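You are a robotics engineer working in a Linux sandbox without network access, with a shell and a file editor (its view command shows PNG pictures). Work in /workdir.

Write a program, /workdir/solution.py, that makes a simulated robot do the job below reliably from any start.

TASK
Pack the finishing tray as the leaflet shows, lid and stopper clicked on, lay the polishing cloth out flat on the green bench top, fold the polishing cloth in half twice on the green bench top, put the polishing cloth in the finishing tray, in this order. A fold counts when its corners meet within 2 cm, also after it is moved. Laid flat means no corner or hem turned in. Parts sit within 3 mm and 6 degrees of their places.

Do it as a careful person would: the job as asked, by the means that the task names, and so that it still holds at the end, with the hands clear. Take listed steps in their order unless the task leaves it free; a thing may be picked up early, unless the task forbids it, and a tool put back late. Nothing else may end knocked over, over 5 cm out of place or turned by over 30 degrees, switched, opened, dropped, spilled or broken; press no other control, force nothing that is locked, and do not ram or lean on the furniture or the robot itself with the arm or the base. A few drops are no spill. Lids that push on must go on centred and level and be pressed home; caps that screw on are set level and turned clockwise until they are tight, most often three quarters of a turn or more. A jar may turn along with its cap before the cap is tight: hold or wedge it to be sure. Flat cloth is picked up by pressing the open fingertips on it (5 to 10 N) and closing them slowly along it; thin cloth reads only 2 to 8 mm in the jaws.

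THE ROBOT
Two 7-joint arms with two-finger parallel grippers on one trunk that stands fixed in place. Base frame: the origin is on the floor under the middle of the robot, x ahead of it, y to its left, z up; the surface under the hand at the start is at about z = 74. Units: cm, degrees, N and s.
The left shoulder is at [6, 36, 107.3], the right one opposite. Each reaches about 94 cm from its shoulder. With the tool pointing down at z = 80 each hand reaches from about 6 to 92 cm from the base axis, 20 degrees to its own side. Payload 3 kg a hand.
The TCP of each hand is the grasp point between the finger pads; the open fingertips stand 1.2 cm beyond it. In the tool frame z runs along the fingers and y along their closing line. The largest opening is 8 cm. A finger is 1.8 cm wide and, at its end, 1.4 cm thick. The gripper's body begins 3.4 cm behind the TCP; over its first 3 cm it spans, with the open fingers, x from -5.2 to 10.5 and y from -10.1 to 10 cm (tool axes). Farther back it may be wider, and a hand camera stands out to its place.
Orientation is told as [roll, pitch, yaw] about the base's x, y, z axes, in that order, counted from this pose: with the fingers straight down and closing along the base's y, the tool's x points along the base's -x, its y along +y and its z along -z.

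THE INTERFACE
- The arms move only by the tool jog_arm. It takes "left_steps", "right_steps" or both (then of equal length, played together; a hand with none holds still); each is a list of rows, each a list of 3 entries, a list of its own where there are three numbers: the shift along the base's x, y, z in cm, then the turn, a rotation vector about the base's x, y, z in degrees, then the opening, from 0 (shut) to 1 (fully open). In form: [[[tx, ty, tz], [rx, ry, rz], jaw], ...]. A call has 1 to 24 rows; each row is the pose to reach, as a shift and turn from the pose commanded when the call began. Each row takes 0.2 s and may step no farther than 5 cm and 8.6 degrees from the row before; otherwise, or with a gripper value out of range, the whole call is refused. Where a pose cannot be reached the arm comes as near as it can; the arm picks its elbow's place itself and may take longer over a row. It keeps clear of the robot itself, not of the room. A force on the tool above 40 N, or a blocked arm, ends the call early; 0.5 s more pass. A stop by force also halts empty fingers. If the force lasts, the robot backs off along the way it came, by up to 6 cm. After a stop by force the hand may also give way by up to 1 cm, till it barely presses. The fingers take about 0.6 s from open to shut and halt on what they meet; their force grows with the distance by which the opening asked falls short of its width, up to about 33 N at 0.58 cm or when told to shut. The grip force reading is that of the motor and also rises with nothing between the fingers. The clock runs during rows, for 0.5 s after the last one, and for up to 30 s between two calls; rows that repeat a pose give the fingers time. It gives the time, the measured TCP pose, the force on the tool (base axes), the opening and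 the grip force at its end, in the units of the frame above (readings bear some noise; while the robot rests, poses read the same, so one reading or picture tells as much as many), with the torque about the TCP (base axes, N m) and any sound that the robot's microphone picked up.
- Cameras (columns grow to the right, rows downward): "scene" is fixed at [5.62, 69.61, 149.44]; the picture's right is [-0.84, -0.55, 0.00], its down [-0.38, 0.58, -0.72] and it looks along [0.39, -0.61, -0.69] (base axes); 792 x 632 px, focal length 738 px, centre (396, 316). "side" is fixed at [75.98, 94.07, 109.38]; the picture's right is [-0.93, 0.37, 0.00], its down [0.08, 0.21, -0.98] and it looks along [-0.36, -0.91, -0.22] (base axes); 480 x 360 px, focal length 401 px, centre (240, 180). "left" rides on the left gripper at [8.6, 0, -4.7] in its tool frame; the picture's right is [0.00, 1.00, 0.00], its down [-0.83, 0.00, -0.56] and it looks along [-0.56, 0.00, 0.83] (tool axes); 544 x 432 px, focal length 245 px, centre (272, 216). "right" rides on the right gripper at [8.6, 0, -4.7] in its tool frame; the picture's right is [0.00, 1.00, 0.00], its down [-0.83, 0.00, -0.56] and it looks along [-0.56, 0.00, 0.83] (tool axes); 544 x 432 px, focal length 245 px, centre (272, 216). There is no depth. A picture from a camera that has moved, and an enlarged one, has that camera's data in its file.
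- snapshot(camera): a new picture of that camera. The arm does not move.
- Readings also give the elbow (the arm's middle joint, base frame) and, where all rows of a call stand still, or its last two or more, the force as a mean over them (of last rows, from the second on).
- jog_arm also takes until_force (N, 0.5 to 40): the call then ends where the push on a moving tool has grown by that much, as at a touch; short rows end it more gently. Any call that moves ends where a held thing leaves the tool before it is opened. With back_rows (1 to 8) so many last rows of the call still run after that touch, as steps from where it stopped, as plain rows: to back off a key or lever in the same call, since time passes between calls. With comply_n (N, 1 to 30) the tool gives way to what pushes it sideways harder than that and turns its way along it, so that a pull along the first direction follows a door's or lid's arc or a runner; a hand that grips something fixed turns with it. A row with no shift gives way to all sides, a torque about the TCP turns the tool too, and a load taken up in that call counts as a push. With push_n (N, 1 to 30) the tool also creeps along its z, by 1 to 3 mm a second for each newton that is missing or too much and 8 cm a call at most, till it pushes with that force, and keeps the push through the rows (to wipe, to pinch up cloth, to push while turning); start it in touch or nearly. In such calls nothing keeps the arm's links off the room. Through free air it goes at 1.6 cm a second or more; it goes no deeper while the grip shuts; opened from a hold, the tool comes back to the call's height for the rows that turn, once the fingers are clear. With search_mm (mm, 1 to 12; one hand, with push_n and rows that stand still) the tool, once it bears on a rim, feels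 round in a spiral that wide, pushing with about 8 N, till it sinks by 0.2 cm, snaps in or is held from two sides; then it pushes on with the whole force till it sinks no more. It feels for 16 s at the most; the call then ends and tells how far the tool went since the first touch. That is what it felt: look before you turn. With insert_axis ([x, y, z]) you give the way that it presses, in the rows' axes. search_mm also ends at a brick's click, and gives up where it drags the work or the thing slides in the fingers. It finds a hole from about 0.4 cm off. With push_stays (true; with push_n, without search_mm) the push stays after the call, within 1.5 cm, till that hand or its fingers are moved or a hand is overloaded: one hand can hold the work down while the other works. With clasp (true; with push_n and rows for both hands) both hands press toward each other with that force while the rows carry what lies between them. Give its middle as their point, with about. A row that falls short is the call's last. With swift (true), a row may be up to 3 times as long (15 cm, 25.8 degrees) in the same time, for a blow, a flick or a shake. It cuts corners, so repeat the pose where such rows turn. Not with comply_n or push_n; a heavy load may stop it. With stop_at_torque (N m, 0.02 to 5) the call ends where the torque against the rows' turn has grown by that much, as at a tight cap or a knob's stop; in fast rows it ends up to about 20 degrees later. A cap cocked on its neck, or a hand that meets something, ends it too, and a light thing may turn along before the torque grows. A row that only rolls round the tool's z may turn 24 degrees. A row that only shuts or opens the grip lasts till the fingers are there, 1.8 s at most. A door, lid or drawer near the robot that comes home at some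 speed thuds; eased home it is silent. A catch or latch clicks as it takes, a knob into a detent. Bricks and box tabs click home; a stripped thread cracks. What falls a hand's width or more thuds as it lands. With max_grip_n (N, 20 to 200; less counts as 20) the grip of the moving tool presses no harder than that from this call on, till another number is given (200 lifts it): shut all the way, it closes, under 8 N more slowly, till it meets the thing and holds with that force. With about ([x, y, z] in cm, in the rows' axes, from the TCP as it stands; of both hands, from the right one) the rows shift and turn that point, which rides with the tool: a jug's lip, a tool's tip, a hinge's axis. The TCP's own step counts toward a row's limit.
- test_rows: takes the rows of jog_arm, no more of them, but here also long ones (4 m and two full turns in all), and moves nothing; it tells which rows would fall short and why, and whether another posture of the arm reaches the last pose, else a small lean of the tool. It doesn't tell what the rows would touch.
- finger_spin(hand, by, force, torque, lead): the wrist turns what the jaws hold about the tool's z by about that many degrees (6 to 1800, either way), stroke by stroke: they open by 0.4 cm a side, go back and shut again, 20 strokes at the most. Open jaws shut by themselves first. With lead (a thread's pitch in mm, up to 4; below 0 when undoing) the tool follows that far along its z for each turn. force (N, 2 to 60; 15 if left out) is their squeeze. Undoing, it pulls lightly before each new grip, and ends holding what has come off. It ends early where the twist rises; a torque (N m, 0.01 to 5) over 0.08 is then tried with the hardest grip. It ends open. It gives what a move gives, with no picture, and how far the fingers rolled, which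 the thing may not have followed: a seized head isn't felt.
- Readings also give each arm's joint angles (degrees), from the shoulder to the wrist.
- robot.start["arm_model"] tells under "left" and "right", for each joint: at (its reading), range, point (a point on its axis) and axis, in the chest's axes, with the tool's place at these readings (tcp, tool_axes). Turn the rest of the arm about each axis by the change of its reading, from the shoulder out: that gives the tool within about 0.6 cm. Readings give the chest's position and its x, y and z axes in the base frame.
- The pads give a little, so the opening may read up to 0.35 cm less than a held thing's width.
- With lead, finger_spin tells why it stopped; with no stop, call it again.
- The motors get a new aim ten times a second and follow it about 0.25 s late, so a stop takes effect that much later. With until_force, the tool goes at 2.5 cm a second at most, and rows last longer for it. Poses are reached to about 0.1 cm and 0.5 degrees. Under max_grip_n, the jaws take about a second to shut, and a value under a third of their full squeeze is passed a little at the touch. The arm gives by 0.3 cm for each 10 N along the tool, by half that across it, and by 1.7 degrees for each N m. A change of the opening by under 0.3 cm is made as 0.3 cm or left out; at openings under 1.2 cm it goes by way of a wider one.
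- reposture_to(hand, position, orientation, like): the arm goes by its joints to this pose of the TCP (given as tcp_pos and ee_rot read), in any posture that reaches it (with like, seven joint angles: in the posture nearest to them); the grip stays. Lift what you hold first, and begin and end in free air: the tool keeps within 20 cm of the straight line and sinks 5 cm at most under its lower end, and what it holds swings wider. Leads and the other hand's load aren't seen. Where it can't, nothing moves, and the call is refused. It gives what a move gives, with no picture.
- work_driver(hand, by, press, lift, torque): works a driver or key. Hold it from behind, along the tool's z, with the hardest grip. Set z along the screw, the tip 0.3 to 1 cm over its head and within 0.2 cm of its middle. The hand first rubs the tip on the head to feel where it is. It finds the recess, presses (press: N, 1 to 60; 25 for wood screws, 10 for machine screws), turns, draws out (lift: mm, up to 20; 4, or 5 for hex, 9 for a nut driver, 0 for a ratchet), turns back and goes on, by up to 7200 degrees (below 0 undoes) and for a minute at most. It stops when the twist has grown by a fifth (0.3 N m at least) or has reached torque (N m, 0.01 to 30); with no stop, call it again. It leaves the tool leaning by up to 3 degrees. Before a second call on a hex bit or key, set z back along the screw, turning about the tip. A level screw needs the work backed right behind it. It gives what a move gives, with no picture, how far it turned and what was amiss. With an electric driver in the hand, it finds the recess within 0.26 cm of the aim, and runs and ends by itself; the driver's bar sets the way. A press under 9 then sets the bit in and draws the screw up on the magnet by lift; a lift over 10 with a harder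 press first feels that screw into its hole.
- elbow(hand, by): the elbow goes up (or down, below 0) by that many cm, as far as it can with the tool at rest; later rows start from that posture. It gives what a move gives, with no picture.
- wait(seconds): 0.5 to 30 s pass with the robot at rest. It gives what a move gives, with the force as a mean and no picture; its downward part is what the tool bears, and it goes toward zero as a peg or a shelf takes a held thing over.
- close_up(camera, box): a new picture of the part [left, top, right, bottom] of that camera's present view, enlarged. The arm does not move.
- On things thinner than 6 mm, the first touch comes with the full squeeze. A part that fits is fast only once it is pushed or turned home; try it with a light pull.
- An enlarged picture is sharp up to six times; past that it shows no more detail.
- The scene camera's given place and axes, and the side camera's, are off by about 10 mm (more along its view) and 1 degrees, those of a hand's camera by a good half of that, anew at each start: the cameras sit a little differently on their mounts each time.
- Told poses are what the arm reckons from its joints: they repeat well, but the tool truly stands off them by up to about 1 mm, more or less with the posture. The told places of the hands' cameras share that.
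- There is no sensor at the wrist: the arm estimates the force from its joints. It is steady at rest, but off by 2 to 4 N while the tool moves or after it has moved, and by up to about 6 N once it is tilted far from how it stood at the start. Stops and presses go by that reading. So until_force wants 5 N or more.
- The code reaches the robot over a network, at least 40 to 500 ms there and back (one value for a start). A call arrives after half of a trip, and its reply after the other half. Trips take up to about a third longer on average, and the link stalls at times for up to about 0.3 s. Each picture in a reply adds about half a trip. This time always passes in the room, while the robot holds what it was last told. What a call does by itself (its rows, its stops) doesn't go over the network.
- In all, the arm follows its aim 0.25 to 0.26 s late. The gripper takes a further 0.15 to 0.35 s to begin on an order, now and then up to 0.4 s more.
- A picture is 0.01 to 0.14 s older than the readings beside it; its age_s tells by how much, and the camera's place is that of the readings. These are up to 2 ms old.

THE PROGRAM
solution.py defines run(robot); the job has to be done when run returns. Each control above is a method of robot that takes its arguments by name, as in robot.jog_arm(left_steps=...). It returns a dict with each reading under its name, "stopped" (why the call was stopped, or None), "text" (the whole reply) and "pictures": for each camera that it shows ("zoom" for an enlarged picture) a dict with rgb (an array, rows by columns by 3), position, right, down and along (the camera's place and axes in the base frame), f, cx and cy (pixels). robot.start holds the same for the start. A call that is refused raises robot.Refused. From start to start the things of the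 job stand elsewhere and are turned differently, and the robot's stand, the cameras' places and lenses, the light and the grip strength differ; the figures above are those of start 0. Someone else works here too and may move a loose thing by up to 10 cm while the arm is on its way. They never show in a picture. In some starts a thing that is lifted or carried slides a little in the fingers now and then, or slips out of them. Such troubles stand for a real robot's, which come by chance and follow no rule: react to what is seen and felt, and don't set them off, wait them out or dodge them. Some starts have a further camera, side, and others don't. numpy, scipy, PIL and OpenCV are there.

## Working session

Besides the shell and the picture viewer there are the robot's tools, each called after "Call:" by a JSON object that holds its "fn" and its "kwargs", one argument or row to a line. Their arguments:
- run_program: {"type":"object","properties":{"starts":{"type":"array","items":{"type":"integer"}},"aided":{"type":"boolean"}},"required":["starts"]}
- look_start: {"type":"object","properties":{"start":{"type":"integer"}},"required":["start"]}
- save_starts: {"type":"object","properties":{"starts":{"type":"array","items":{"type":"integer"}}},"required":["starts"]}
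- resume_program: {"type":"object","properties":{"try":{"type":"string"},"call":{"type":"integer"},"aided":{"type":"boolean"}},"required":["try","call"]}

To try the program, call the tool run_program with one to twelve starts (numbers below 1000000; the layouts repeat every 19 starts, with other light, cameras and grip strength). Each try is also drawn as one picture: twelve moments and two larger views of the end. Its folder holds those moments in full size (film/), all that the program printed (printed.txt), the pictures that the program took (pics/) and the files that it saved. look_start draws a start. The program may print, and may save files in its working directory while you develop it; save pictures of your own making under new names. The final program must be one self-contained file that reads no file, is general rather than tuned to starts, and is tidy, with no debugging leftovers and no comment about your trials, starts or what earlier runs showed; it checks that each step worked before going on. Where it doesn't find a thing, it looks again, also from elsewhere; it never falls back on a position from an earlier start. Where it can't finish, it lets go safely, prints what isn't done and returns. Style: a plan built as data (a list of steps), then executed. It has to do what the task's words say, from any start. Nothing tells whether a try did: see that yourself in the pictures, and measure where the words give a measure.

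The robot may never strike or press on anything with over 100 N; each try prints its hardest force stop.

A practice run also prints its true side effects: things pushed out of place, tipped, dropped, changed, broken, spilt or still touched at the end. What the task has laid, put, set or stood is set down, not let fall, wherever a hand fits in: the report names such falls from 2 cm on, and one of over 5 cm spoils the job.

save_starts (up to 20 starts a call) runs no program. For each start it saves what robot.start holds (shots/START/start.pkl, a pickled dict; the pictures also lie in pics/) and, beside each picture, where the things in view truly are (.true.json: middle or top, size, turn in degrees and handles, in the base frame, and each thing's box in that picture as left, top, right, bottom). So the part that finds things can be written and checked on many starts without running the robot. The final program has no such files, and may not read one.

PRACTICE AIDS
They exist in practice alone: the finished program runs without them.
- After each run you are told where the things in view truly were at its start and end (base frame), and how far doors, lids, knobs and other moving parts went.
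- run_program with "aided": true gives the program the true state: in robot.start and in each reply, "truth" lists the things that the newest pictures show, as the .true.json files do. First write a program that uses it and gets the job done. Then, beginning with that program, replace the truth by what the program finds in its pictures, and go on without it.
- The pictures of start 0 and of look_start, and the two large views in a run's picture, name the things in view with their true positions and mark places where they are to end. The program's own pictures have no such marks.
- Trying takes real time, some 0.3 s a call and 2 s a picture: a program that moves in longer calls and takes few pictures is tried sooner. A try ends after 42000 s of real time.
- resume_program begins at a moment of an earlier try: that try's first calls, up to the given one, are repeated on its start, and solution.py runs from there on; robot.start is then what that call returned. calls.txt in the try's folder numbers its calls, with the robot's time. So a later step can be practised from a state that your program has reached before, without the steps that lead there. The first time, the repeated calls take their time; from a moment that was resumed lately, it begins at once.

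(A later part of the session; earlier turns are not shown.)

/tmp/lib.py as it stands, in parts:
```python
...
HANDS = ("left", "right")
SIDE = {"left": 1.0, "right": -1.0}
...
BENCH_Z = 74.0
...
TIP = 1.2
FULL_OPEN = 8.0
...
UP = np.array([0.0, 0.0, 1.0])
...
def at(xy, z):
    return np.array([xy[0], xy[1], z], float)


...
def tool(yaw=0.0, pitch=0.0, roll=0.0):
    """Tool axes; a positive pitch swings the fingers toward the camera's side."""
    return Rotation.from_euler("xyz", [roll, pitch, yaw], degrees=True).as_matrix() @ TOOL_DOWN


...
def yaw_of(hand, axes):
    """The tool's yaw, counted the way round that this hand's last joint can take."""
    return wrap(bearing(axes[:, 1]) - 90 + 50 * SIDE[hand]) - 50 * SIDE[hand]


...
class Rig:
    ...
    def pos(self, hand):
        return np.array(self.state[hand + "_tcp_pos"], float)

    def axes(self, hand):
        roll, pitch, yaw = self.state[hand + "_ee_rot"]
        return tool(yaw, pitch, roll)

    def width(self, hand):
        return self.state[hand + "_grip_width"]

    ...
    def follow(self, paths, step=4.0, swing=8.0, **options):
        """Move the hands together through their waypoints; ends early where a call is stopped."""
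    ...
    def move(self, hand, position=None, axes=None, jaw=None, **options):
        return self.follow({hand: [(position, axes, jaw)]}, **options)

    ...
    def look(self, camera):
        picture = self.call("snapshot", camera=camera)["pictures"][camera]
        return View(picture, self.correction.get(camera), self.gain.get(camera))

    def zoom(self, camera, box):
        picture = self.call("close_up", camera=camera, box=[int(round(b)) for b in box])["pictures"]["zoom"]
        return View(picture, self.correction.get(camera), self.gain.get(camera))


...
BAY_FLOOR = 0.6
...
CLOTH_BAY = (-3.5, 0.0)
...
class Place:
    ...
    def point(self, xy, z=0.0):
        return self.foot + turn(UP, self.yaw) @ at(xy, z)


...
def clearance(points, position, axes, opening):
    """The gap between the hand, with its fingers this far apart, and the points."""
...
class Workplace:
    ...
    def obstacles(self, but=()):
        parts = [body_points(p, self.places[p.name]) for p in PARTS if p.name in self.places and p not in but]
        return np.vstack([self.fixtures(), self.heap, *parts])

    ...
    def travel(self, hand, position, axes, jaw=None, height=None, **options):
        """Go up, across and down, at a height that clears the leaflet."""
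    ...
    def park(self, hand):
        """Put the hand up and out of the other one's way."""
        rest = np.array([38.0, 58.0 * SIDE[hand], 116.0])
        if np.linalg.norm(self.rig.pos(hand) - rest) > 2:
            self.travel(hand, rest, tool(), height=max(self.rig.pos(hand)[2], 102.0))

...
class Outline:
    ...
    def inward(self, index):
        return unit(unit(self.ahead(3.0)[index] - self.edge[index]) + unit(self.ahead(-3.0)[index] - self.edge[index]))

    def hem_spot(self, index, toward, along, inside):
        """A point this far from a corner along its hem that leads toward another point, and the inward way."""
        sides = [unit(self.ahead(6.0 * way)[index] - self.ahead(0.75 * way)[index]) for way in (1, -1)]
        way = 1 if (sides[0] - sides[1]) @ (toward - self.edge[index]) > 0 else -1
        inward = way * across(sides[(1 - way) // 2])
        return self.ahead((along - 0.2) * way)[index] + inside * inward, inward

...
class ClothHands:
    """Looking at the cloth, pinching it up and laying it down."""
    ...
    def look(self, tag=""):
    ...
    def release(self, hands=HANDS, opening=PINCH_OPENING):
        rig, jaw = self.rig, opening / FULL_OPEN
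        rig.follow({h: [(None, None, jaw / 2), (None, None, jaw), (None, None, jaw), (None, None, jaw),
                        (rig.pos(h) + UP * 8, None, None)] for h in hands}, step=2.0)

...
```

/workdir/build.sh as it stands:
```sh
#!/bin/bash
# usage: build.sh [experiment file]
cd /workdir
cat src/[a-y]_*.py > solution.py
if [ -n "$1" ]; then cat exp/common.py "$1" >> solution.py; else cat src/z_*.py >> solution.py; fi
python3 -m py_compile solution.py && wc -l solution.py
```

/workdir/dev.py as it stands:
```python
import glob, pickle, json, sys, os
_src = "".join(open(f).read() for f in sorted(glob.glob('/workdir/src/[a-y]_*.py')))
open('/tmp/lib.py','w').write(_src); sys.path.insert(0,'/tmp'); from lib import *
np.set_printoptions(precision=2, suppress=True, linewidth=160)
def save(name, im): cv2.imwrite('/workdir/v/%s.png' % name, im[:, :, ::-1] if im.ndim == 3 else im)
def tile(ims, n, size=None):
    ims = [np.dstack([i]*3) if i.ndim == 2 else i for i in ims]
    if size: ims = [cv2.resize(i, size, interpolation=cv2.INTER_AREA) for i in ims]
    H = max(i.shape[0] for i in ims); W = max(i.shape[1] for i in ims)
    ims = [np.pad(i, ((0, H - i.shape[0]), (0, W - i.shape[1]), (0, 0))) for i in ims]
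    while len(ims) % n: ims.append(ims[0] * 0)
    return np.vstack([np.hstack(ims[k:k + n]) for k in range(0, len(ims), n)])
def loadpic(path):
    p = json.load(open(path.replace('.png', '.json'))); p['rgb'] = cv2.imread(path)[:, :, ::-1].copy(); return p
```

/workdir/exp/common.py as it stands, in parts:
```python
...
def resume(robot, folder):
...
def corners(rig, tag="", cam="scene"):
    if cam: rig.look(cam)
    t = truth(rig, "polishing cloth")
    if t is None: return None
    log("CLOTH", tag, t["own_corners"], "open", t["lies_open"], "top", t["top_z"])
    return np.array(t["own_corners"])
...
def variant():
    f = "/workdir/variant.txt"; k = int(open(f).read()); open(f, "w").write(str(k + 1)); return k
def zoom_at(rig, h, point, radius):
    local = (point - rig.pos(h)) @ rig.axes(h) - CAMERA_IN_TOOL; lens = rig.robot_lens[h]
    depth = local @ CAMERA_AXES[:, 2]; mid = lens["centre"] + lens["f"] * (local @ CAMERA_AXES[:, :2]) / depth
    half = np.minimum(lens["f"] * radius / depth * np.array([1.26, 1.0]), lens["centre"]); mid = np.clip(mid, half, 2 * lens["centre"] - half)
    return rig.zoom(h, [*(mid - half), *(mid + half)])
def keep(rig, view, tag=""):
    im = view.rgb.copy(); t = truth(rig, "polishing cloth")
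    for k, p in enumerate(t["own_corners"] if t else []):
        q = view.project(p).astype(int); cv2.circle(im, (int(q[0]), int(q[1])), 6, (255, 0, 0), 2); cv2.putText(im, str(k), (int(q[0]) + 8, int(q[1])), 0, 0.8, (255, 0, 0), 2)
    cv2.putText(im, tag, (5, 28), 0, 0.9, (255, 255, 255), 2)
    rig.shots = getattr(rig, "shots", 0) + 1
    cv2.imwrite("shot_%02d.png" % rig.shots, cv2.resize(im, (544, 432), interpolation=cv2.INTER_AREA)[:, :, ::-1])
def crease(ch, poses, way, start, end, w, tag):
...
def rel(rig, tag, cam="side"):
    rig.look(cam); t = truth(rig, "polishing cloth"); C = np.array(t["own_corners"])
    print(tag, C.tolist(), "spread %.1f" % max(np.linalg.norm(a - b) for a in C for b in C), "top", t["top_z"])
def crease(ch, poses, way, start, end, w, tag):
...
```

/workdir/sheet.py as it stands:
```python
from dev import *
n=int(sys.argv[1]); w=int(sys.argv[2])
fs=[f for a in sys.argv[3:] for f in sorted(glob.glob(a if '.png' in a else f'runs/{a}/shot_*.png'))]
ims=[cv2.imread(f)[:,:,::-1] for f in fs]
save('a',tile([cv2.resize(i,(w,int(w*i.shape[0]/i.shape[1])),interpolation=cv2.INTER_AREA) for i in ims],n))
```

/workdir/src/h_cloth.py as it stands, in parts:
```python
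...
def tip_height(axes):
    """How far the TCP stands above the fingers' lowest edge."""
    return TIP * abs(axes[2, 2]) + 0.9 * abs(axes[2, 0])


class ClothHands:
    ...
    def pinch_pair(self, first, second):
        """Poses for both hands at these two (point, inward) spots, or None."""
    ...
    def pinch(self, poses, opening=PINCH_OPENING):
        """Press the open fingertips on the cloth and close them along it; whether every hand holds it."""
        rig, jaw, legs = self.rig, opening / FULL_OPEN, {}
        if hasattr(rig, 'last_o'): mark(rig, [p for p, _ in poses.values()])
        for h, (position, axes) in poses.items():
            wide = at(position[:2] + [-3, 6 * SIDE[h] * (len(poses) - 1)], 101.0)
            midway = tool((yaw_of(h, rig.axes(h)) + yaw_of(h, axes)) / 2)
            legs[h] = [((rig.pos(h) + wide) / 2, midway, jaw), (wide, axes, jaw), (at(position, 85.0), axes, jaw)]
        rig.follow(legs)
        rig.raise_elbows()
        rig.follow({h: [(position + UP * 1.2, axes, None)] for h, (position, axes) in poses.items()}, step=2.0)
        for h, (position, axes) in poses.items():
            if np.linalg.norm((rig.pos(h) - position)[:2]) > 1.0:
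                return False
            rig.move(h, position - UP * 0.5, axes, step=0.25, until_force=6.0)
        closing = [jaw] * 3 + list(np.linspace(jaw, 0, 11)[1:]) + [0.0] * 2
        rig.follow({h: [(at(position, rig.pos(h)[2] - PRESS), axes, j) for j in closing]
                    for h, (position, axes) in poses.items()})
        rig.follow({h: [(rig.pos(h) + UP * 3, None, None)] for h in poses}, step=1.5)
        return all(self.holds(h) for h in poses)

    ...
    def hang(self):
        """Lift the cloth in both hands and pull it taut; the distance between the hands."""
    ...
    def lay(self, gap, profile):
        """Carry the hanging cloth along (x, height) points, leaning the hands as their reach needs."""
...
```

View /workdir/v/a.png

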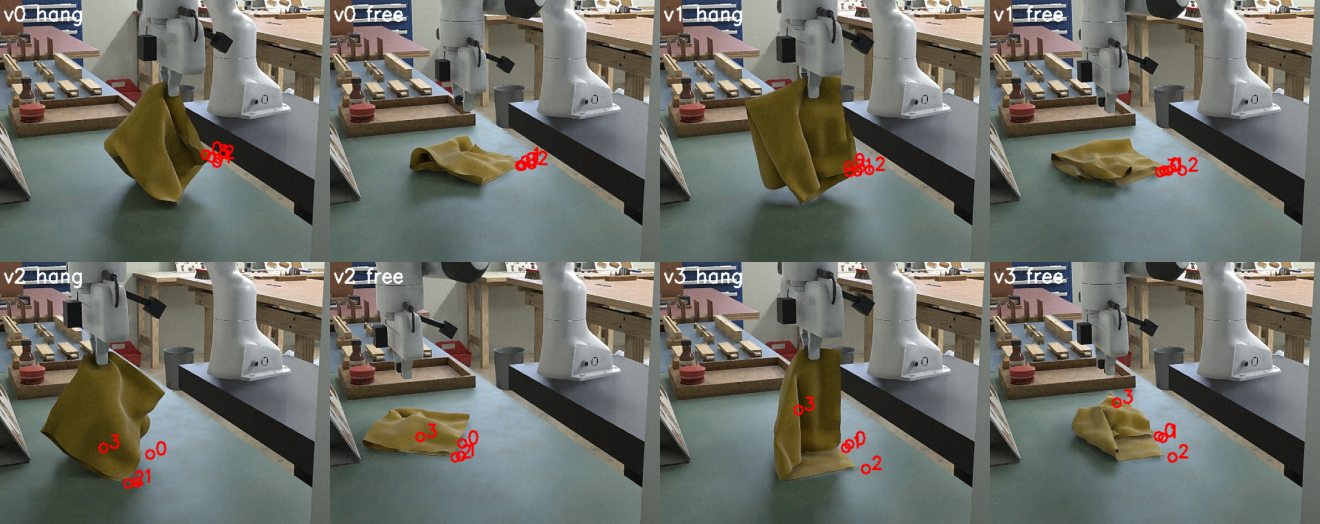

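```bash
cd /workdir; cat > exp/c8.py <<'EOF'
def run(robot):
    rig, site = resume(robot, "006_start0")
    ch = ClothHands(site); ch.where = np.array([47., 0])
    poses = {"left": (np.array([61.0, 0.15, 75.5]), tool(0, -15)), "right": (np.array([32.6, 0.15, 75.3]), tool(0))}
    print(clearance(site.obstacles(), *poses["left"], 7))
    crease(ch, poses, (0, -1), -12, 8, 7.0, "fold1")
    o = ch.look("fold1"); print("calls", rig.n)
    xm = (np.percentile(o.edge[:, 0], 8) + np.percentile(o.edge[:, 0], 92)) / 2
    mid = o.edge[abs(o.edge[:, 0] - xm) < 1]
    poses = {"right": (np.array([xm, mid[:, 1].min() + 1.0, 75.5]), tool(90)), "left": (np.array([xm, mid[:, 1].max() - 1.2, 75.5]), tool(-90))}
    print([p for p, a in poses.values()])
    crease(ch, poses, (1, 0), -13, 7, 7.0, "fold2")
    o = ch.look("fold2"); print("calls", rig.n)
EOF
./build.sh exp/c8.py
```

```text
1447 solution.py
```

Call:
{"fn": "resume_program", "kwargs": {
  "try": "014_start0",
  "call": 292,
  "aided": true
}}

```text
start 0: the program ran to its end; ended at 628 s after 45 calls; force stops 0; side effects: none; picture: runs/025_start0/film.png
truly, at the start (base frame, cm): wax tin middle [37.1, 35.8, 76.0], turned -122.0 degrees; teak oil bottle middle [62.5, 32.5, 78.1], turned 125.0 degrees; cork rubbing block middle [49.5, 9.6, 75.8], turned -16.0 degrees; wax tin lid middle [39.0, 20.8, 74.6], turned 173.0 degrees; bottle stopper middle [46.8, 15.8, 75.2], turned 102.0 degrees; polishing cloth middle [69.9, 19.3, 75.8], its own corners [[64.9, 27.5, 74.2], [57.7, 20.6, 74.1], [79.7, 15.6, 74.1], [72.0, 25.3, 74.1]], 27% lying open; green bench top top [58.5, -10.0, 74.0], turned -90.0 degrees; finishing tray top [43.5, -43.0, 74.6], turned -90.0 degrees; leaflet middle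 [74.0, -16.7, 87.3], turned -91.0 degrees; finishing tray middle [47.0, -43.0, 75.4], turned -90.0 degrees
truly, at the end (base frame, cm): wax tin middle [58.2, -36.0, 77.2], turned -143.0 degrees; teak oil bottle middle [58.2, -43.7, 79.3], turned 150.0 degrees; cork rubbing block middle [58.0, -51.2, 77.0], turned 88.0 degrees; wax tin lid middle [58.2, -36.0, 79.1], turned 152.0 degrees; bottle stopper middle [58.2, -43.7, 83.5], turned -1.0 degrees; polishing cloth middle [48.7, -2.1, 75.0], its own corners [[40.8, 5.9, 74.1], [40.7, 5.4, 74.1], [42.4, 5.4, 74.1], [40.9, 4.2, 74.1]], 24% lying open; green bench top top [58.5, -10.0, 74.0], turned -90.0 degrees; finishing tray top [43.5, -43.1, 74.6], turned -91.0 degrees
2.2386899023767683
held [0.24, 0.2] [[31.2, -14.1, 74.1], [30.3, 12.7, 74.1], [63.1, 13.9, 74.1], [62.8, -11.3, 75.6]] spread 42.4 top 78.5
hang [[31.5, 12.1, 74.5], [31.1, 13.4, 76.2], [63.9, 12.2, 76.6], [62.8, 9.9, 77.4]] spread 32.8 top 91.2
end [[32.3, 6.5, 74.2], [31.3, 5.3, 74.1], [63.7, 5.8, 74.3], [62.7, 2.4, 74.0]] spread 32.4 top 76.5
free [[32.3, 6.4, 74.3], [31.3, 5.3, 74.1], [63.5, 5.8, 74.1], [62.6, 2.4, 74.0]] spread 32.2 top 76.8
calls 23
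[array([47.68751357, -8.25      , 75.5       ]), array([47.68751357,  4.45974926, 75.5       ])]
held [0.28, 0.24] [[35.9, 5.8, 74.3], [35.1, 4.7, 74.1], [60.1, 6.7, 74.4], [60.0, 2.0, 74.0]] spread 25.1 top 79.7
hang [[35.3, 5.2, 76.1], [32.6, 5.2, 77.5], [37.9, 6.0, 76.9], [34.5, 2.7, 76.0]] spread 5.4 top 92.5
end [[41.9, 5.7, 74.1], [41.9, 5.3, 74.1], [43.5, 5.4, 74.1], [42.1, 4.1, 74.1]] spread 1.9 top 77.8
free [[40.8, 5.9, 74.1], [40.7, 5.4, 74.1], [42.4, 5.4, 74.1], [40.9, 4.2, 74.1]] spread 1.9 top 77.0
calls 45
```

```bash
cd /workdir; grep -E "reach|held|blocked" runs/025_start0/log.txt | cut -c1-260 | head; python3 sheet.py 3 400 025_start0
```

```text
(no output)
```

View /workdir/v/a.png

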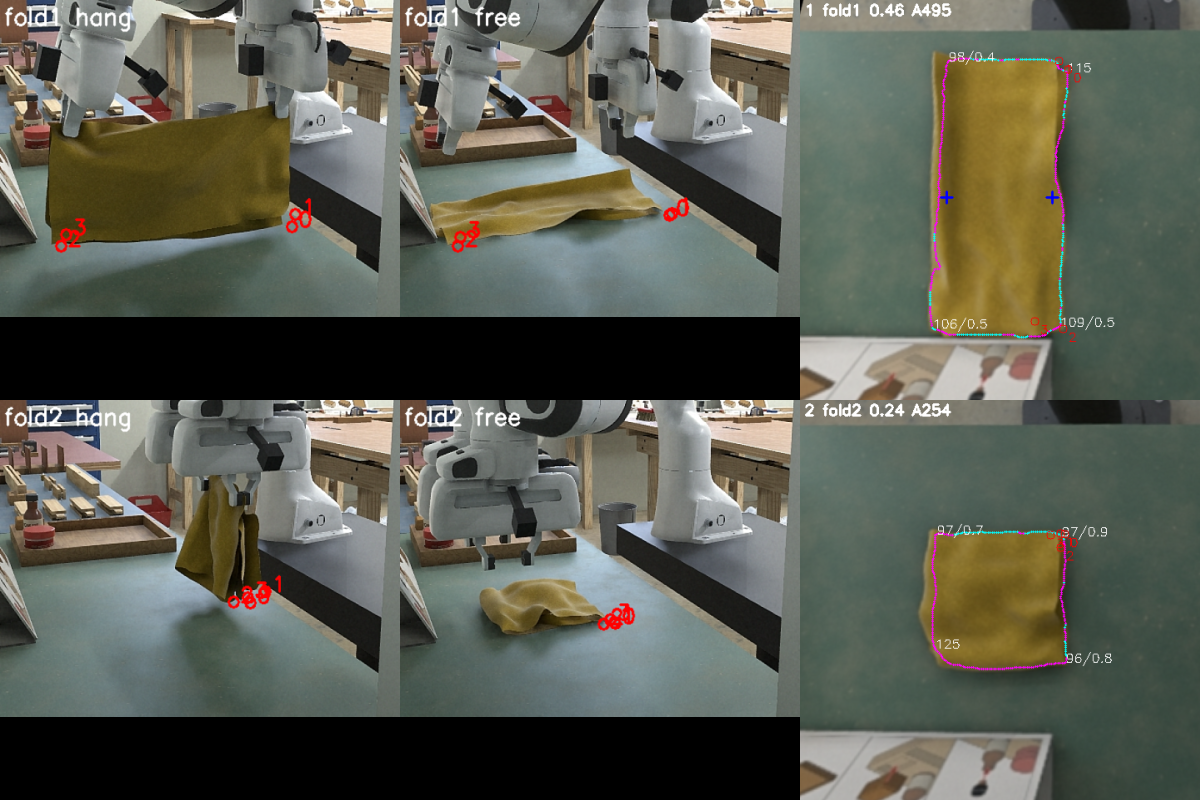

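```bash
cd /workdir; python3 - <<'EOF'
s=open('src/h_cloth.py').read()
s=s.replace("closing = [jaw] * 3 + list(np.linspace(jaw, 0, 11)[1:]) + [0.0] * 2","closing = [jaw] * 3 + list(np.interp(np.arange(1, 13), [0, 4, 12], [jaw, jaw - 0.17, 0])) + [0.0] * 2")
open('src/h_cloth.py','w').write(s)
EOF
echo 0 > variant.txt; cat > exp/c10.py <<'EOF'
def run(robot):
    k = variant()
    rig, site = resume(robot, "006_start0")
    ch = ClothHands(site); ch.where = np.array([47., 0])
    o = ch.look("before")
    Q = o.corners(); ij = sorted(Q, key=lambda i: -Q[i] - o.edge[i][0] / 50)[:2]
    if k == 1:
        spots = [(o.edge[a] + 4.1 * o.inward(a), o.inward(a), 0) for a in ij]; w = 4.6
    else:
        along, w = [(4.2, 4.0), None, (6.2, 8.0)][k]
        spots = [(*o.hem_spot(a, o.edge[b], along, 1.1), 0) for a, b in (ij, ij[::-1])]
    poses = ch.pinch_pair(*spots)
    print(ch.pinch(poses, w), [(np.round(p, 1), round(yaw_of(h, a))) for h, (p, a) in poses.items()]); rel(rig, "held")
    gap = ch.hang(); print("gap", gap)
    keep(rig, zoom_at(rig, "right", rig.pos("right"), 5), "v%d hang" % k)
    start, end = ch.front - 5, ch.back - (5 if k != 1 else 7)
    ch.lay(gap - 3, [(start, 32), (start + 8, 24), (start + 18, 14), (start + 27, 5)] ) if False else None
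    ch.lay(gap, [(start, 32), (start + 8, 24), (start + 18, 14), (start + 27, 5), (end - 2, 3.5)])
    P = {h: rig.pos(h) for h in HANDS}
    if k != 1:
        rig.follow({h: [(at(P[h] + [1, -2.0 * SIDE[h], 0], 75.8), None, None), (at(P[h] + [2, 0, 0], 75.8), None, None)] for h in HANDS}, step=0.7)
    else:
        rig.follow({h: [(at(P[h] + [2, 0, 0], 75.8), None, None)] for h in HANDS}, step=0.7)
    keep(rig, zoom_at(rig, "right", rig.pos("right"), 5), "down"); rel(rig, "down")
    for h in HANDS:
        rig.move(h, at(rig.pos(h), BENCH_Z - 0.4 + tip_height(rig.axes(h))), step=0.25, until_force=5.0)
    jaws = np.linspace(0, min(1, (w + 1.0) / FULL_OPEN), 7)
    rig.follow({h: [(rig.pos(h) - UP * 0.1, None, j) for j in (*jaws, jaws[-1])] + [(rig.pos(h) + UP * 8, None, None)] for h in HANDS}, step=1.5)
    rel(rig, "free")
    ch.look("v%d" % k); print(rig.n)
EOF
./build.sh exp/c10.py
```

```text
1464 solution.py
```

Call:
{"fn": "resume_program", "kwargs": {
  "try": "013_start0",
  "call": 256,
  "aided": true
}}

```text
start 0: the program ran to its end; ended at 546 s after 39 calls; force stops 0; side effects: none; picture: runs/026_start0/film.png
truly, at the start (base frame, cm): wax tin middle [37.1, 35.8, 76.0], turned -122.0 degrees; teak oil bottle middle [62.5, 32.5, 78.1], turned 125.0 degrees; cork rubbing block middle [49.5, 9.6, 75.8], turned -16.0 degrees; wax tin lid middle [39.0, 20.8, 74.6], turned 173.0 degrees; bottle stopper middle [46.8, 15.8, 75.2], turned 102.0 degrees; polishing cloth middle [69.9, 19.3, 75.8], its own corners [[64.9, 27.5, 74.2], [57.7, 20.6, 74.1], [79.7, 15.6, 74.1], [72.0, 25.3, 74.1]], 27% lying open; green bench top top [58.5, -10.0, 74.0], turned -90.0 degrees; finishing tray top [43.5, -43.0, 74.6], turned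 -90.0 degrees; leaflet middle [74.0, -16.7, 87.3], turned -91.0 degrees; finishing tray middle [47.0, -43.0, 75.4], turned -90.0 degrees
truly, at the end (base frame, cm): wax tin middle [58.2, -36.0, 77.2], turned -143.0 degrees; teak oil bottle middle [58.2, -43.7, 79.3], turned 150.0 degrees; cork rubbing block middle [58.0, -51.2, 77.0], turned 88.0 degrees; wax tin lid middle [58.2, -36.0, 79.1], turned 152.0 degrees; bottle stopper middle [58.2, -43.7, 83.5], turned -1.0 degrees; polishing cloth middle [45.0, -0.9, 74.2], its own corners [[28.9, -17.6, 74.1], [28.9, 15.7, 74.1], [61.7, 13.2, 74.1], [61.5, -14.9, 74.1]], 92% lying open; green bench top top [58.5, -10.0, 74.0], turned -90.0 degrees; finishing tray top [43.5, -43.1, 74.6], turned -91.0 degrees
True [(array([53.4, 12.7, 75.3]), 3), (array([51.5, -9.5, 75.5]), -24)]
held [[35.1, -13.4, 74.9], [35.9, 15.6, 75.0], [55.2, 13.8, 74.1], [51.9, -11.5, 74.1]] spread 33.8 top 78.4
gap 21.62003996444056
down [[29.3, -17.6, 74.2], [28.1, 15.4, 74.1], [61.6, 12.9, 74.1], [60.0, -14.3, 74.1]] spread 44.4 top 76.2
free [[28.9, -17.6, 74.1], [28.9, 15.7, 74.1], [61.7, 13.2, 74.1], [61.5, -14.9, 74.1]] spread 45.0 top 76.0
39
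```

Call:
{"fn": "resume_program", "kwargs": {
  "try": "013_start0",
  "call": 256,
  "aided": true
}}

```text
start 0: the program ran to its end; ended at 552 s after 39 calls; force stops 0; side effects: none; picture: runs/027_start0/film.png
truly, at the start (base frame, cm): wax tin middle [37.1, 35.8, 76.0], turned -122.0 degrees; teak oil bottle middle [62.5, 32.5, 78.1], turned 125.0 degrees; cork rubbing block middle [49.5, 9.6, 75.8], turned -16.0 degrees; wax tin lid middle [39.0, 20.8, 74.6], turned 173.0 degrees; bottle stopper middle [46.8, 15.8, 75.2], turned 102.0 degrees; polishing cloth middle [69.9, 19.3, 75.8], its own corners [[64.9, 27.5, 74.2], [57.7, 20.6, 74.1], [79.7, 15.6, 74.1], [72.0, 25.3, 74.1]], 27% lying open; green bench top top [58.5, -10.0, 74.0], turned -90.0 degrees; finishing tray top [43.5, -43.0, 74.6], turned -90.0 degrees; leaflet middle [74.0, -16.7, 87.3], turned -91.0 degrees; finishing tray middle [47.0, -43.0, 75.4], turned -90.0 degrees
truly, at the end (base frame, cm): wax tin middle [58.2, -36.0, 77.2], turned -143.0 degrees; teak oil bottle middle [58.2, -43.7, 79.3], turned 150.0 degrees; cork rubbing block middle [58.0, -51.2, 77.0], turned 88.0 degrees; wax tin lid middle [58.2, -36.0, 79.1], turned 152.0 degrees; bottle stopper middle [58.2, -43.7, 83.5], turned -1.0 degrees; polishing cloth middle [38.4, 14.3, 74.4], its own corners [[28.1, 6.2, 68.7], [42.2, 13.8, 74.1], [60.8, 18.3, 74.1], [32.0, 3.8, 74.2]], 36% lying open; green bench top top [58.5, -10.0, 74.0], turned -90.0 degrees; finishing tray top [43.5, -43.1, 74.6], turned -91.0 degrees
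False [(array([51.3, 13.5, 75.3]), 44), (array([49. , -9.9, 75.3]), 115)]
held [[35.2, -13.3, 75.1], [37.5, 15.1, 75.0], [54.9, 16.8, 77.1], [52.1, -13.5, 74.1]] spread 36.0 top 78.9
gap 28.67004227254334
down [[27.7, 6.3, 68.8], [42.3, 13.6, 74.1], [61.7, 15.9, 74.2], [31.7, 3.8, 74.2]] spread 35.7 top 77.0
free [[28.1, 6.2, 68.7], [42.2, 13.8, 74.1], [60.8, 18.3, 74.1], [32.0, 3.8, 74.2]] spread 35.3 top 77.0
39
```

Call:
{"fn": "resume_program", "kwargs": {
  "try": "013_start0",
  "call": 256,
  "aided": true
}}

```text
start 0: the program crashed; ended at 491 s after 8 calls; force stops 0; side effects: none; picture: runs/028_start0/film.png
truly, at the start (base frame, cm): wax tin middle [37.1, 35.8, 76.0], turned -122.0 degrees; teak oil bottle middle [62.5, 32.5, 78.1], turned 125.0 degrees; cork rubbing block middle [49.5, 9.6, 75.8], turned -16.0 degrees; wax tin lid middle [39.0, 20.8, 74.6], turned 173.0 degrees; bottle stopper middle [46.8, 15.8, 75.2], turned 102.0 degrees; polishing cloth middle [69.9, 19.3, 75.8], its own corners [[64.9, 27.5, 74.2], [57.7, 20.6, 74.1], [79.7, 15.6, 74.1], [72.0, 25.3, 74.1]], 27% lying open; green bench top top [58.5, -10.0, 74.0], turned -90.0 degrees; finishing tray top [43.5, -43.0, 74.6], turned -90.0 degrees; leaflet middle [74.0, -16.7, 87.3], turned -91.0 degrees; finishing tray middle [47.0, -43.0, 75.4], turned -90.0 degrees
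truly, at the end (base frame, cm): wax tin middle [58.2, -36.0, 77.2], turned -143.0 degrees; teak oil bottle middle [58.2, -43.7, 79.3], turned 150.0 degrees; cork rubbing block middle [58.0, -51.2, 77.0], turned 88.0 degrees; wax tin lid middle [58.2, -36.0, 79.1], turned 152.0 degrees; bottle stopper middle [58.2, -43.7, 83.5], turned -1.0 degrees; polishing cloth middle [40.2, 1.2, 74.6], its own corners [[35.1, -13.5, 75.0], [34.7, 15.4, 75.1], [54.6, 17.2, 74.1], [50.8, -13.9, 74.1]], 64% lying open; green bench top top [58.5, -10.0, 74.0], turned -90.0 degrees; finishing tray top [43.5, -43.1, 74.6], turned -91.0 degrees
Traceback (most recent call last):
  File "solution.py", line 1447, in run
    print(ch.pinch(poses, w), [(np.round(p, 1), round(yaw_of(h, a))) for h, (p, a) in poses.items()]); rel(rig, "held")
          ~~~~~~~~^^^^^^^^^^
  File "solution.py", line 1128, in pinch
    if hasattr(rig, 'last_o'): mark(rig, [p for p, _ in poses.values()])
                                                        ^^^^^^^^^^^^
AttributeError: 'NoneType' object has no attribute 'values'
```

```bash
cd /workdir; python3 sheet.py 4 350 026_start0 027_start0 028_start0
```

```text
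(no output)
```

View /workdir/v/a.png

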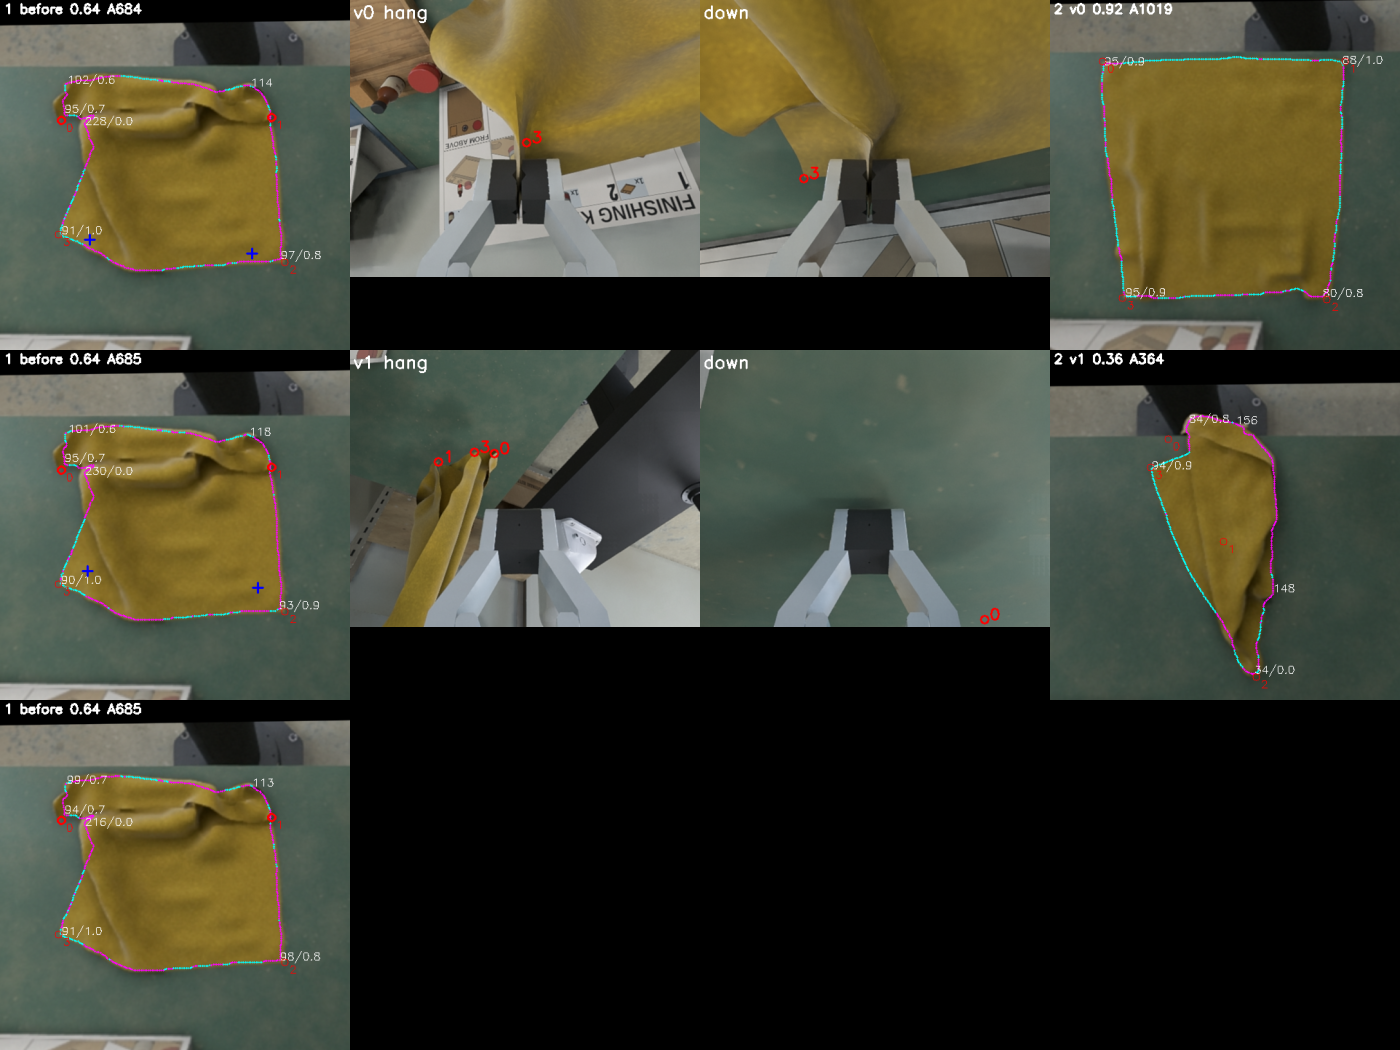

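```bash
cd /workdir; python3 - <<'EOF'
import json,glob
for f in sorted(glob.glob('shots/*/pics/*scene*.true.json'))[:3]:
    d=json.load(open(f)); d=d if isinstance(d,list) else d.get('things',d)
    print([t for t in d if 'cloth' in t['name']][0])
EOF
echo 0 > variant.txt; cat > exp/c11.py <<'EOF'
def run(robot):
    k = variant()
    rig, site = resume(robot, "006_start0")
    ch = ClothHands(site); ch.where = np.array([47., 0])
    o = ch.look("before"); site.park("left")
    edge = o.edge[abs(o.edge[:, 1] - o.centre[1]) < 1][:, 0].max()
    inside, z, w = [(1.5, 0.9, 7.0), (2.0, 0.3, 8.0)][k]
    p = np.array([edge - inside, o.centre[1], BENCH_Z + TIP + z]); ax = tool(90); print(p)
    site.travel("right", p + UP * 5, ax, w / 8)
    keep(rig, rig.zoom("side", [160, 150, 300, 262]), "v%d over" % k)
    rig.move("right", p, step=1.0)
    rig.follow({"right": [(None, None, j) for j in list(np.linspace(w / 8, 0, 10)[1:]) + [0, 0]]})
    rel(rig, "shut %.2f" % rig.width("right"))
    keep(rig, rig.zoom("side", [160, 150, 300, 262]), "shut")
    rig.move("right", p + [-7, 0, 17], step=2.0); rel(rig, "hang")
    keep(rig, rig.zoom("side", [120, 110, 340, 285]), "hang")
    bay = site.tray.point(CLOTH_BAY, BAY_FLOOR + TIP)
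    rig.move("right", bay + [0, 17, 19], tool(0), step=2.0)
    prof = [(15, 14), (10, 10), (4, 6.5), (-2, 3.5), (-6.5, 1.0)]
    rig.follow({"right": [(bay + [0, s, z], None, None) for s, z in prof]}, step=2.0); rel(rig, "end", "right")
    ch.release(["right"], opening=3.0)
    rig.move("right", bay + [3, 0, 20], tool(0, 20), 1.0)
    keep(rig, zoom_at(rig, "right", bay, 13), "in"); rel(rig, "in", "right")
    keep(rig, rig.zoom("side", [110, 130, 250, 242]), "in")
EOF
./build.sh exp/c11.py
```

```text
{'name': 'polishing cloth', 'centre': [69.9, 19.3, 75.8], 'corners': [[81.7, 17.9, 76.4], [63.4, 29.5, 77.0], [57.7, 20.6, 74.1], [81.2, 11.0, 74.1]], 'top_z': 80.2, 'own_corners': [[64.9, 27.5, 74.2], [57.7, 20.6, 74.1], [79.7, 15.6, 74.1], [72.0, 25.3, 74.1]], 'lies_open': 0.27, 'box': [151, 269, 276, 388]}
{'name': 'polishing cloth', 'centre': [61.5, 20.0, 76.1], 'corners': [[68.8, 29.0, 74.4], [54.5, 27.6, 74.6], [51.3, 20.2, 74.1], [65.8, 10.1, 74.1]], 'top_z': 81.3, 'own_corners': [[58.6, 26.5, 74.1], [51.3, 20.2, 74.1], [69.9, 16.6, 74.1], [68.8, 29.0, 74.4]], 'lies_open': 0.24, 'box': [464, 172, 562, 242]}
{'name': 'polishing cloth', 'centre': [64.7, 24.9, 76.0], 'corners': [[73.0, 18.0, 77.0], [72.9, 33.8, 74.1], [55.7, 31.6, 74.7], [53.0, 23.3, 74.5]], 'top_z': 80.1, 'own_corners': [[59.7, 30.5, 74.1], [53.0, 23.3, 74.5], [71.5, 25.0, 74.1], [72.9, 33.8, 74.1]], 'lies_open': 0.25, 'box': [425, 185, 533, 241]}
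1458 solution.py
```

Call:
{"fn": "resume_program", "kwargs": {
  "try": "025_start0",
  "call": 337,
  "aided": true
}}

```text
start 0: the program ran to its end; ended at 670 s after 26 calls; force stops 0; side effects: none; picture: runs/029_start0/film.png
truly, at the start (base frame, cm): wax tin middle [37.1, 35.8, 76.0], turned -122.0 degrees; teak oil bottle middle [62.5, 32.5, 78.1], turned 125.0 degrees; cork rubbing block middle [49.5, 9.6, 75.8], turned -16.0 degrees; wax tin lid middle [39.0, 20.8, 74.6], turned 173.0 degrees; bottle stopper middle [46.8, 15.8, 75.2], turned 102.0 degrees; polishing cloth middle [69.9, 19.3, 75.8], its own corners [[64.9, 27.5, 74.2], [57.7, 20.6, 74.1], [79.7, 15.6, 74.1], [72.0, 25.3, 74.1]], 27% lying open; green bench top top [58.5, -10.0, 74.0], turned -90.0 degrees; finishing tray top [43.5, -43.0, 74.6], turned -90.0 degrees; leaflet middle [74.0, -16.7, 87.3], turned -91.0 degrees; finishing tray middle [47.0, -43.0, 75.4], turned -90.0 degrees
truly, at the end (base frame, cm): wax tin middle [58.2, -36.0, 77.2], turned -143.0 degrees; teak oil bottle middle [58.2, -43.7, 79.3], turned 150.0 degrees; cork rubbing block middle [58.0, -51.2, 77.0], turned 88.0 degrees; wax tin lid middle [58.2, -36.0, 79.1], turned 152.0 degrees; bottle stopper middle [58.2, -43.7, 83.5], turned -1.0 degrees; polishing cloth middle [43.5, -44.2, 75.2], its own corners [[50.5, -36.6, 75.3], [50.4, -36.7, 75.4], [52.6, -36.6, 74.7], [50.4, -35.7, 75.7]], 26% lying open; green bench top top [58.5, -10.0, 74.0], turned -90.0 degrees; finishing tray top [43.5, -43.1, 74.6], turned -91.0 degrees; finishing tray middle [47.0, -43.2, 75.4], turned -91.0 degrees; double groove rail middle [49.0, -75.5, 75.1], turned 0.0 degrees; single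 groove rail middle [42.0, -75.5, 75.1], turned 0.0 degrees; double groove rail middle [56.0, -75.5, 75.1], turned 0.0 degrees; leaflet middle [74.0, -16.7, 87.3], turned -91.0 degrees; single groove rail middle [35.0, -75.5, 75.1], turned 0.0 degrees
[55.42696218 -1.96893482 76.1       ]
shut 0.72 [[42.2, 5.9, 74.3], [42.0, 5.2, 74.2], [42.7, 5.2, 74.1], [41.4, 3.9, 74.3]] spread 2.2 top 77.7
hang [[46.5, 4.5, 77.6], [46.1, 4.7, 79.0], [51.0, 6.4, 77.2], [46.3, 4.4, 76.7]] spread 5.5 top 93.8
end [[50.5, -36.5, 75.3], [50.4, -36.6, 75.4], [52.6, -36.5, 74.7], [50.4, -35.6, 75.7]] spread 2.6 top 78.3
in [[50.5, -36.6, 75.3], [50.4, -36.7, 75.4], [52.6, -36.6, 74.7], [50.4, -35.7, 75.7]] spread 2.6 top 77.6
```

Call:
{"fn": "resume_program", "kwargs": {
  "try": "025_start0",
  "call": 337,
  "aided": true
}}

```text
start 0: the program ran to its end; ended at 666 s after 26 calls; force stops 0; side effects: none; picture: runs/030_start0/film.png
truly, at the start (base frame, cm): wax tin middle [37.1, 35.8, 76.0], turned -122.0 degrees; teak oil bottle middle [62.5, 32.5, 78.1], turned 125.0 degrees; cork rubbing block middle [49.5, 9.6, 75.8], turned -16.0 degrees; wax tin lid middle [39.0, 20.8, 74.6], turned 173.0 degrees; bottle stopper middle [46.8, 15.8, 75.2], turned 102.0 degrees; polishing cloth middle [69.9, 19.3, 75.8], its own corners [[64.9, 27.5, 74.2], [57.7, 20.6, 74.1], [79.7, 15.6, 74.1], [72.0, 25.3, 74.1]], 27% lying open; green bench top top [58.5, -10.0, 74.0], turned -90.0 degrees; finishing tray top [43.5, -43.0, 74.6], turned -90.0 degrees; leaflet middle [74.0, -16.7, 87.3], turned -91.0 degrees; finishing tray middle [47.0, -43.0, 75.4], turned -90.0 degrees
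truly, at the end (base frame, cm): wax tin middle [58.2, -36.0, 77.2], turned -143.0 degrees; teak oil bottle middle [58.2, -43.7, 79.3], turned 150.0 degrees; cork rubbing block middle [58.0, -51.2, 77.0], turned 88.0 degrees; wax tin lid middle [58.2, -36.0, 79.1], turned 152.0 degrees; bottle stopper middle [58.2, -43.7, 83.5], turned -1.0 degrees; polishing cloth middle [43.3, -44.3, 75.4], its own corners [[51.2, -36.6, 74.7], [50.8, -37.6, 74.9], [50.8, -36.4, 74.7], [48.8, -35.3, 75.9]], 24% lying open; green bench top top [58.5, -10.0, 74.0], turned -90.0 degrees; finishing tray top [43.5, -43.1, 74.6], turned -91.0 degrees; finishing tray middle [47.0, -43.2, 75.4], turned -91.0 degrees; double groove rail middle [49.0, -75.5, 75.1], turned 0.0 degrees; single groove rail middle [42.0, -75.5, 75.1], turned 0.0 degrees; double groove rail middle [56.0, -75.5, 75.1], turned 0.0 degrees; leaflet middle [74.0, -16.7, 87.3], turned -91.0 degrees; single groove rail middle [35.0, -75.5, 75.1], turned 0.0 degrees
[54.99999179 -1.97350631 75.5       ]
shut 0.28 [[42.3, 6.0, 74.2], [43.7, 5.5, 74.4], [43.0, 5.4, 74.1], [41.7, 4.1, 74.2]] spread 2.4 top 78.5
hang [[47.7, 5.4, 78.0], [47.4, 5.0, 79.4], [49.3, 5.2, 77.6], [47.4, 3.6, 76.3]] spread 3.4 top 94.4
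end [[51.2, -36.6, 74.7], [50.8, -37.6, 74.9], [50.8, -36.4, 74.7], [48.8, -35.4, 75.9]] spread 3.1 top 78.6
in [[51.2, -36.6, 74.7], [50.8, -37.6, 74.9], [50.8, -36.4, 74.7], [48.8, -35.3, 75.9]] spread 3.2 top 78.8
```

```bash
cd /workdir; python3 sheet.py 5 300 'runs/029_start0/shot_0[2-9].png' 'runs/030_start0/shot_0[2-9].png'
```

```text
(no output)
```

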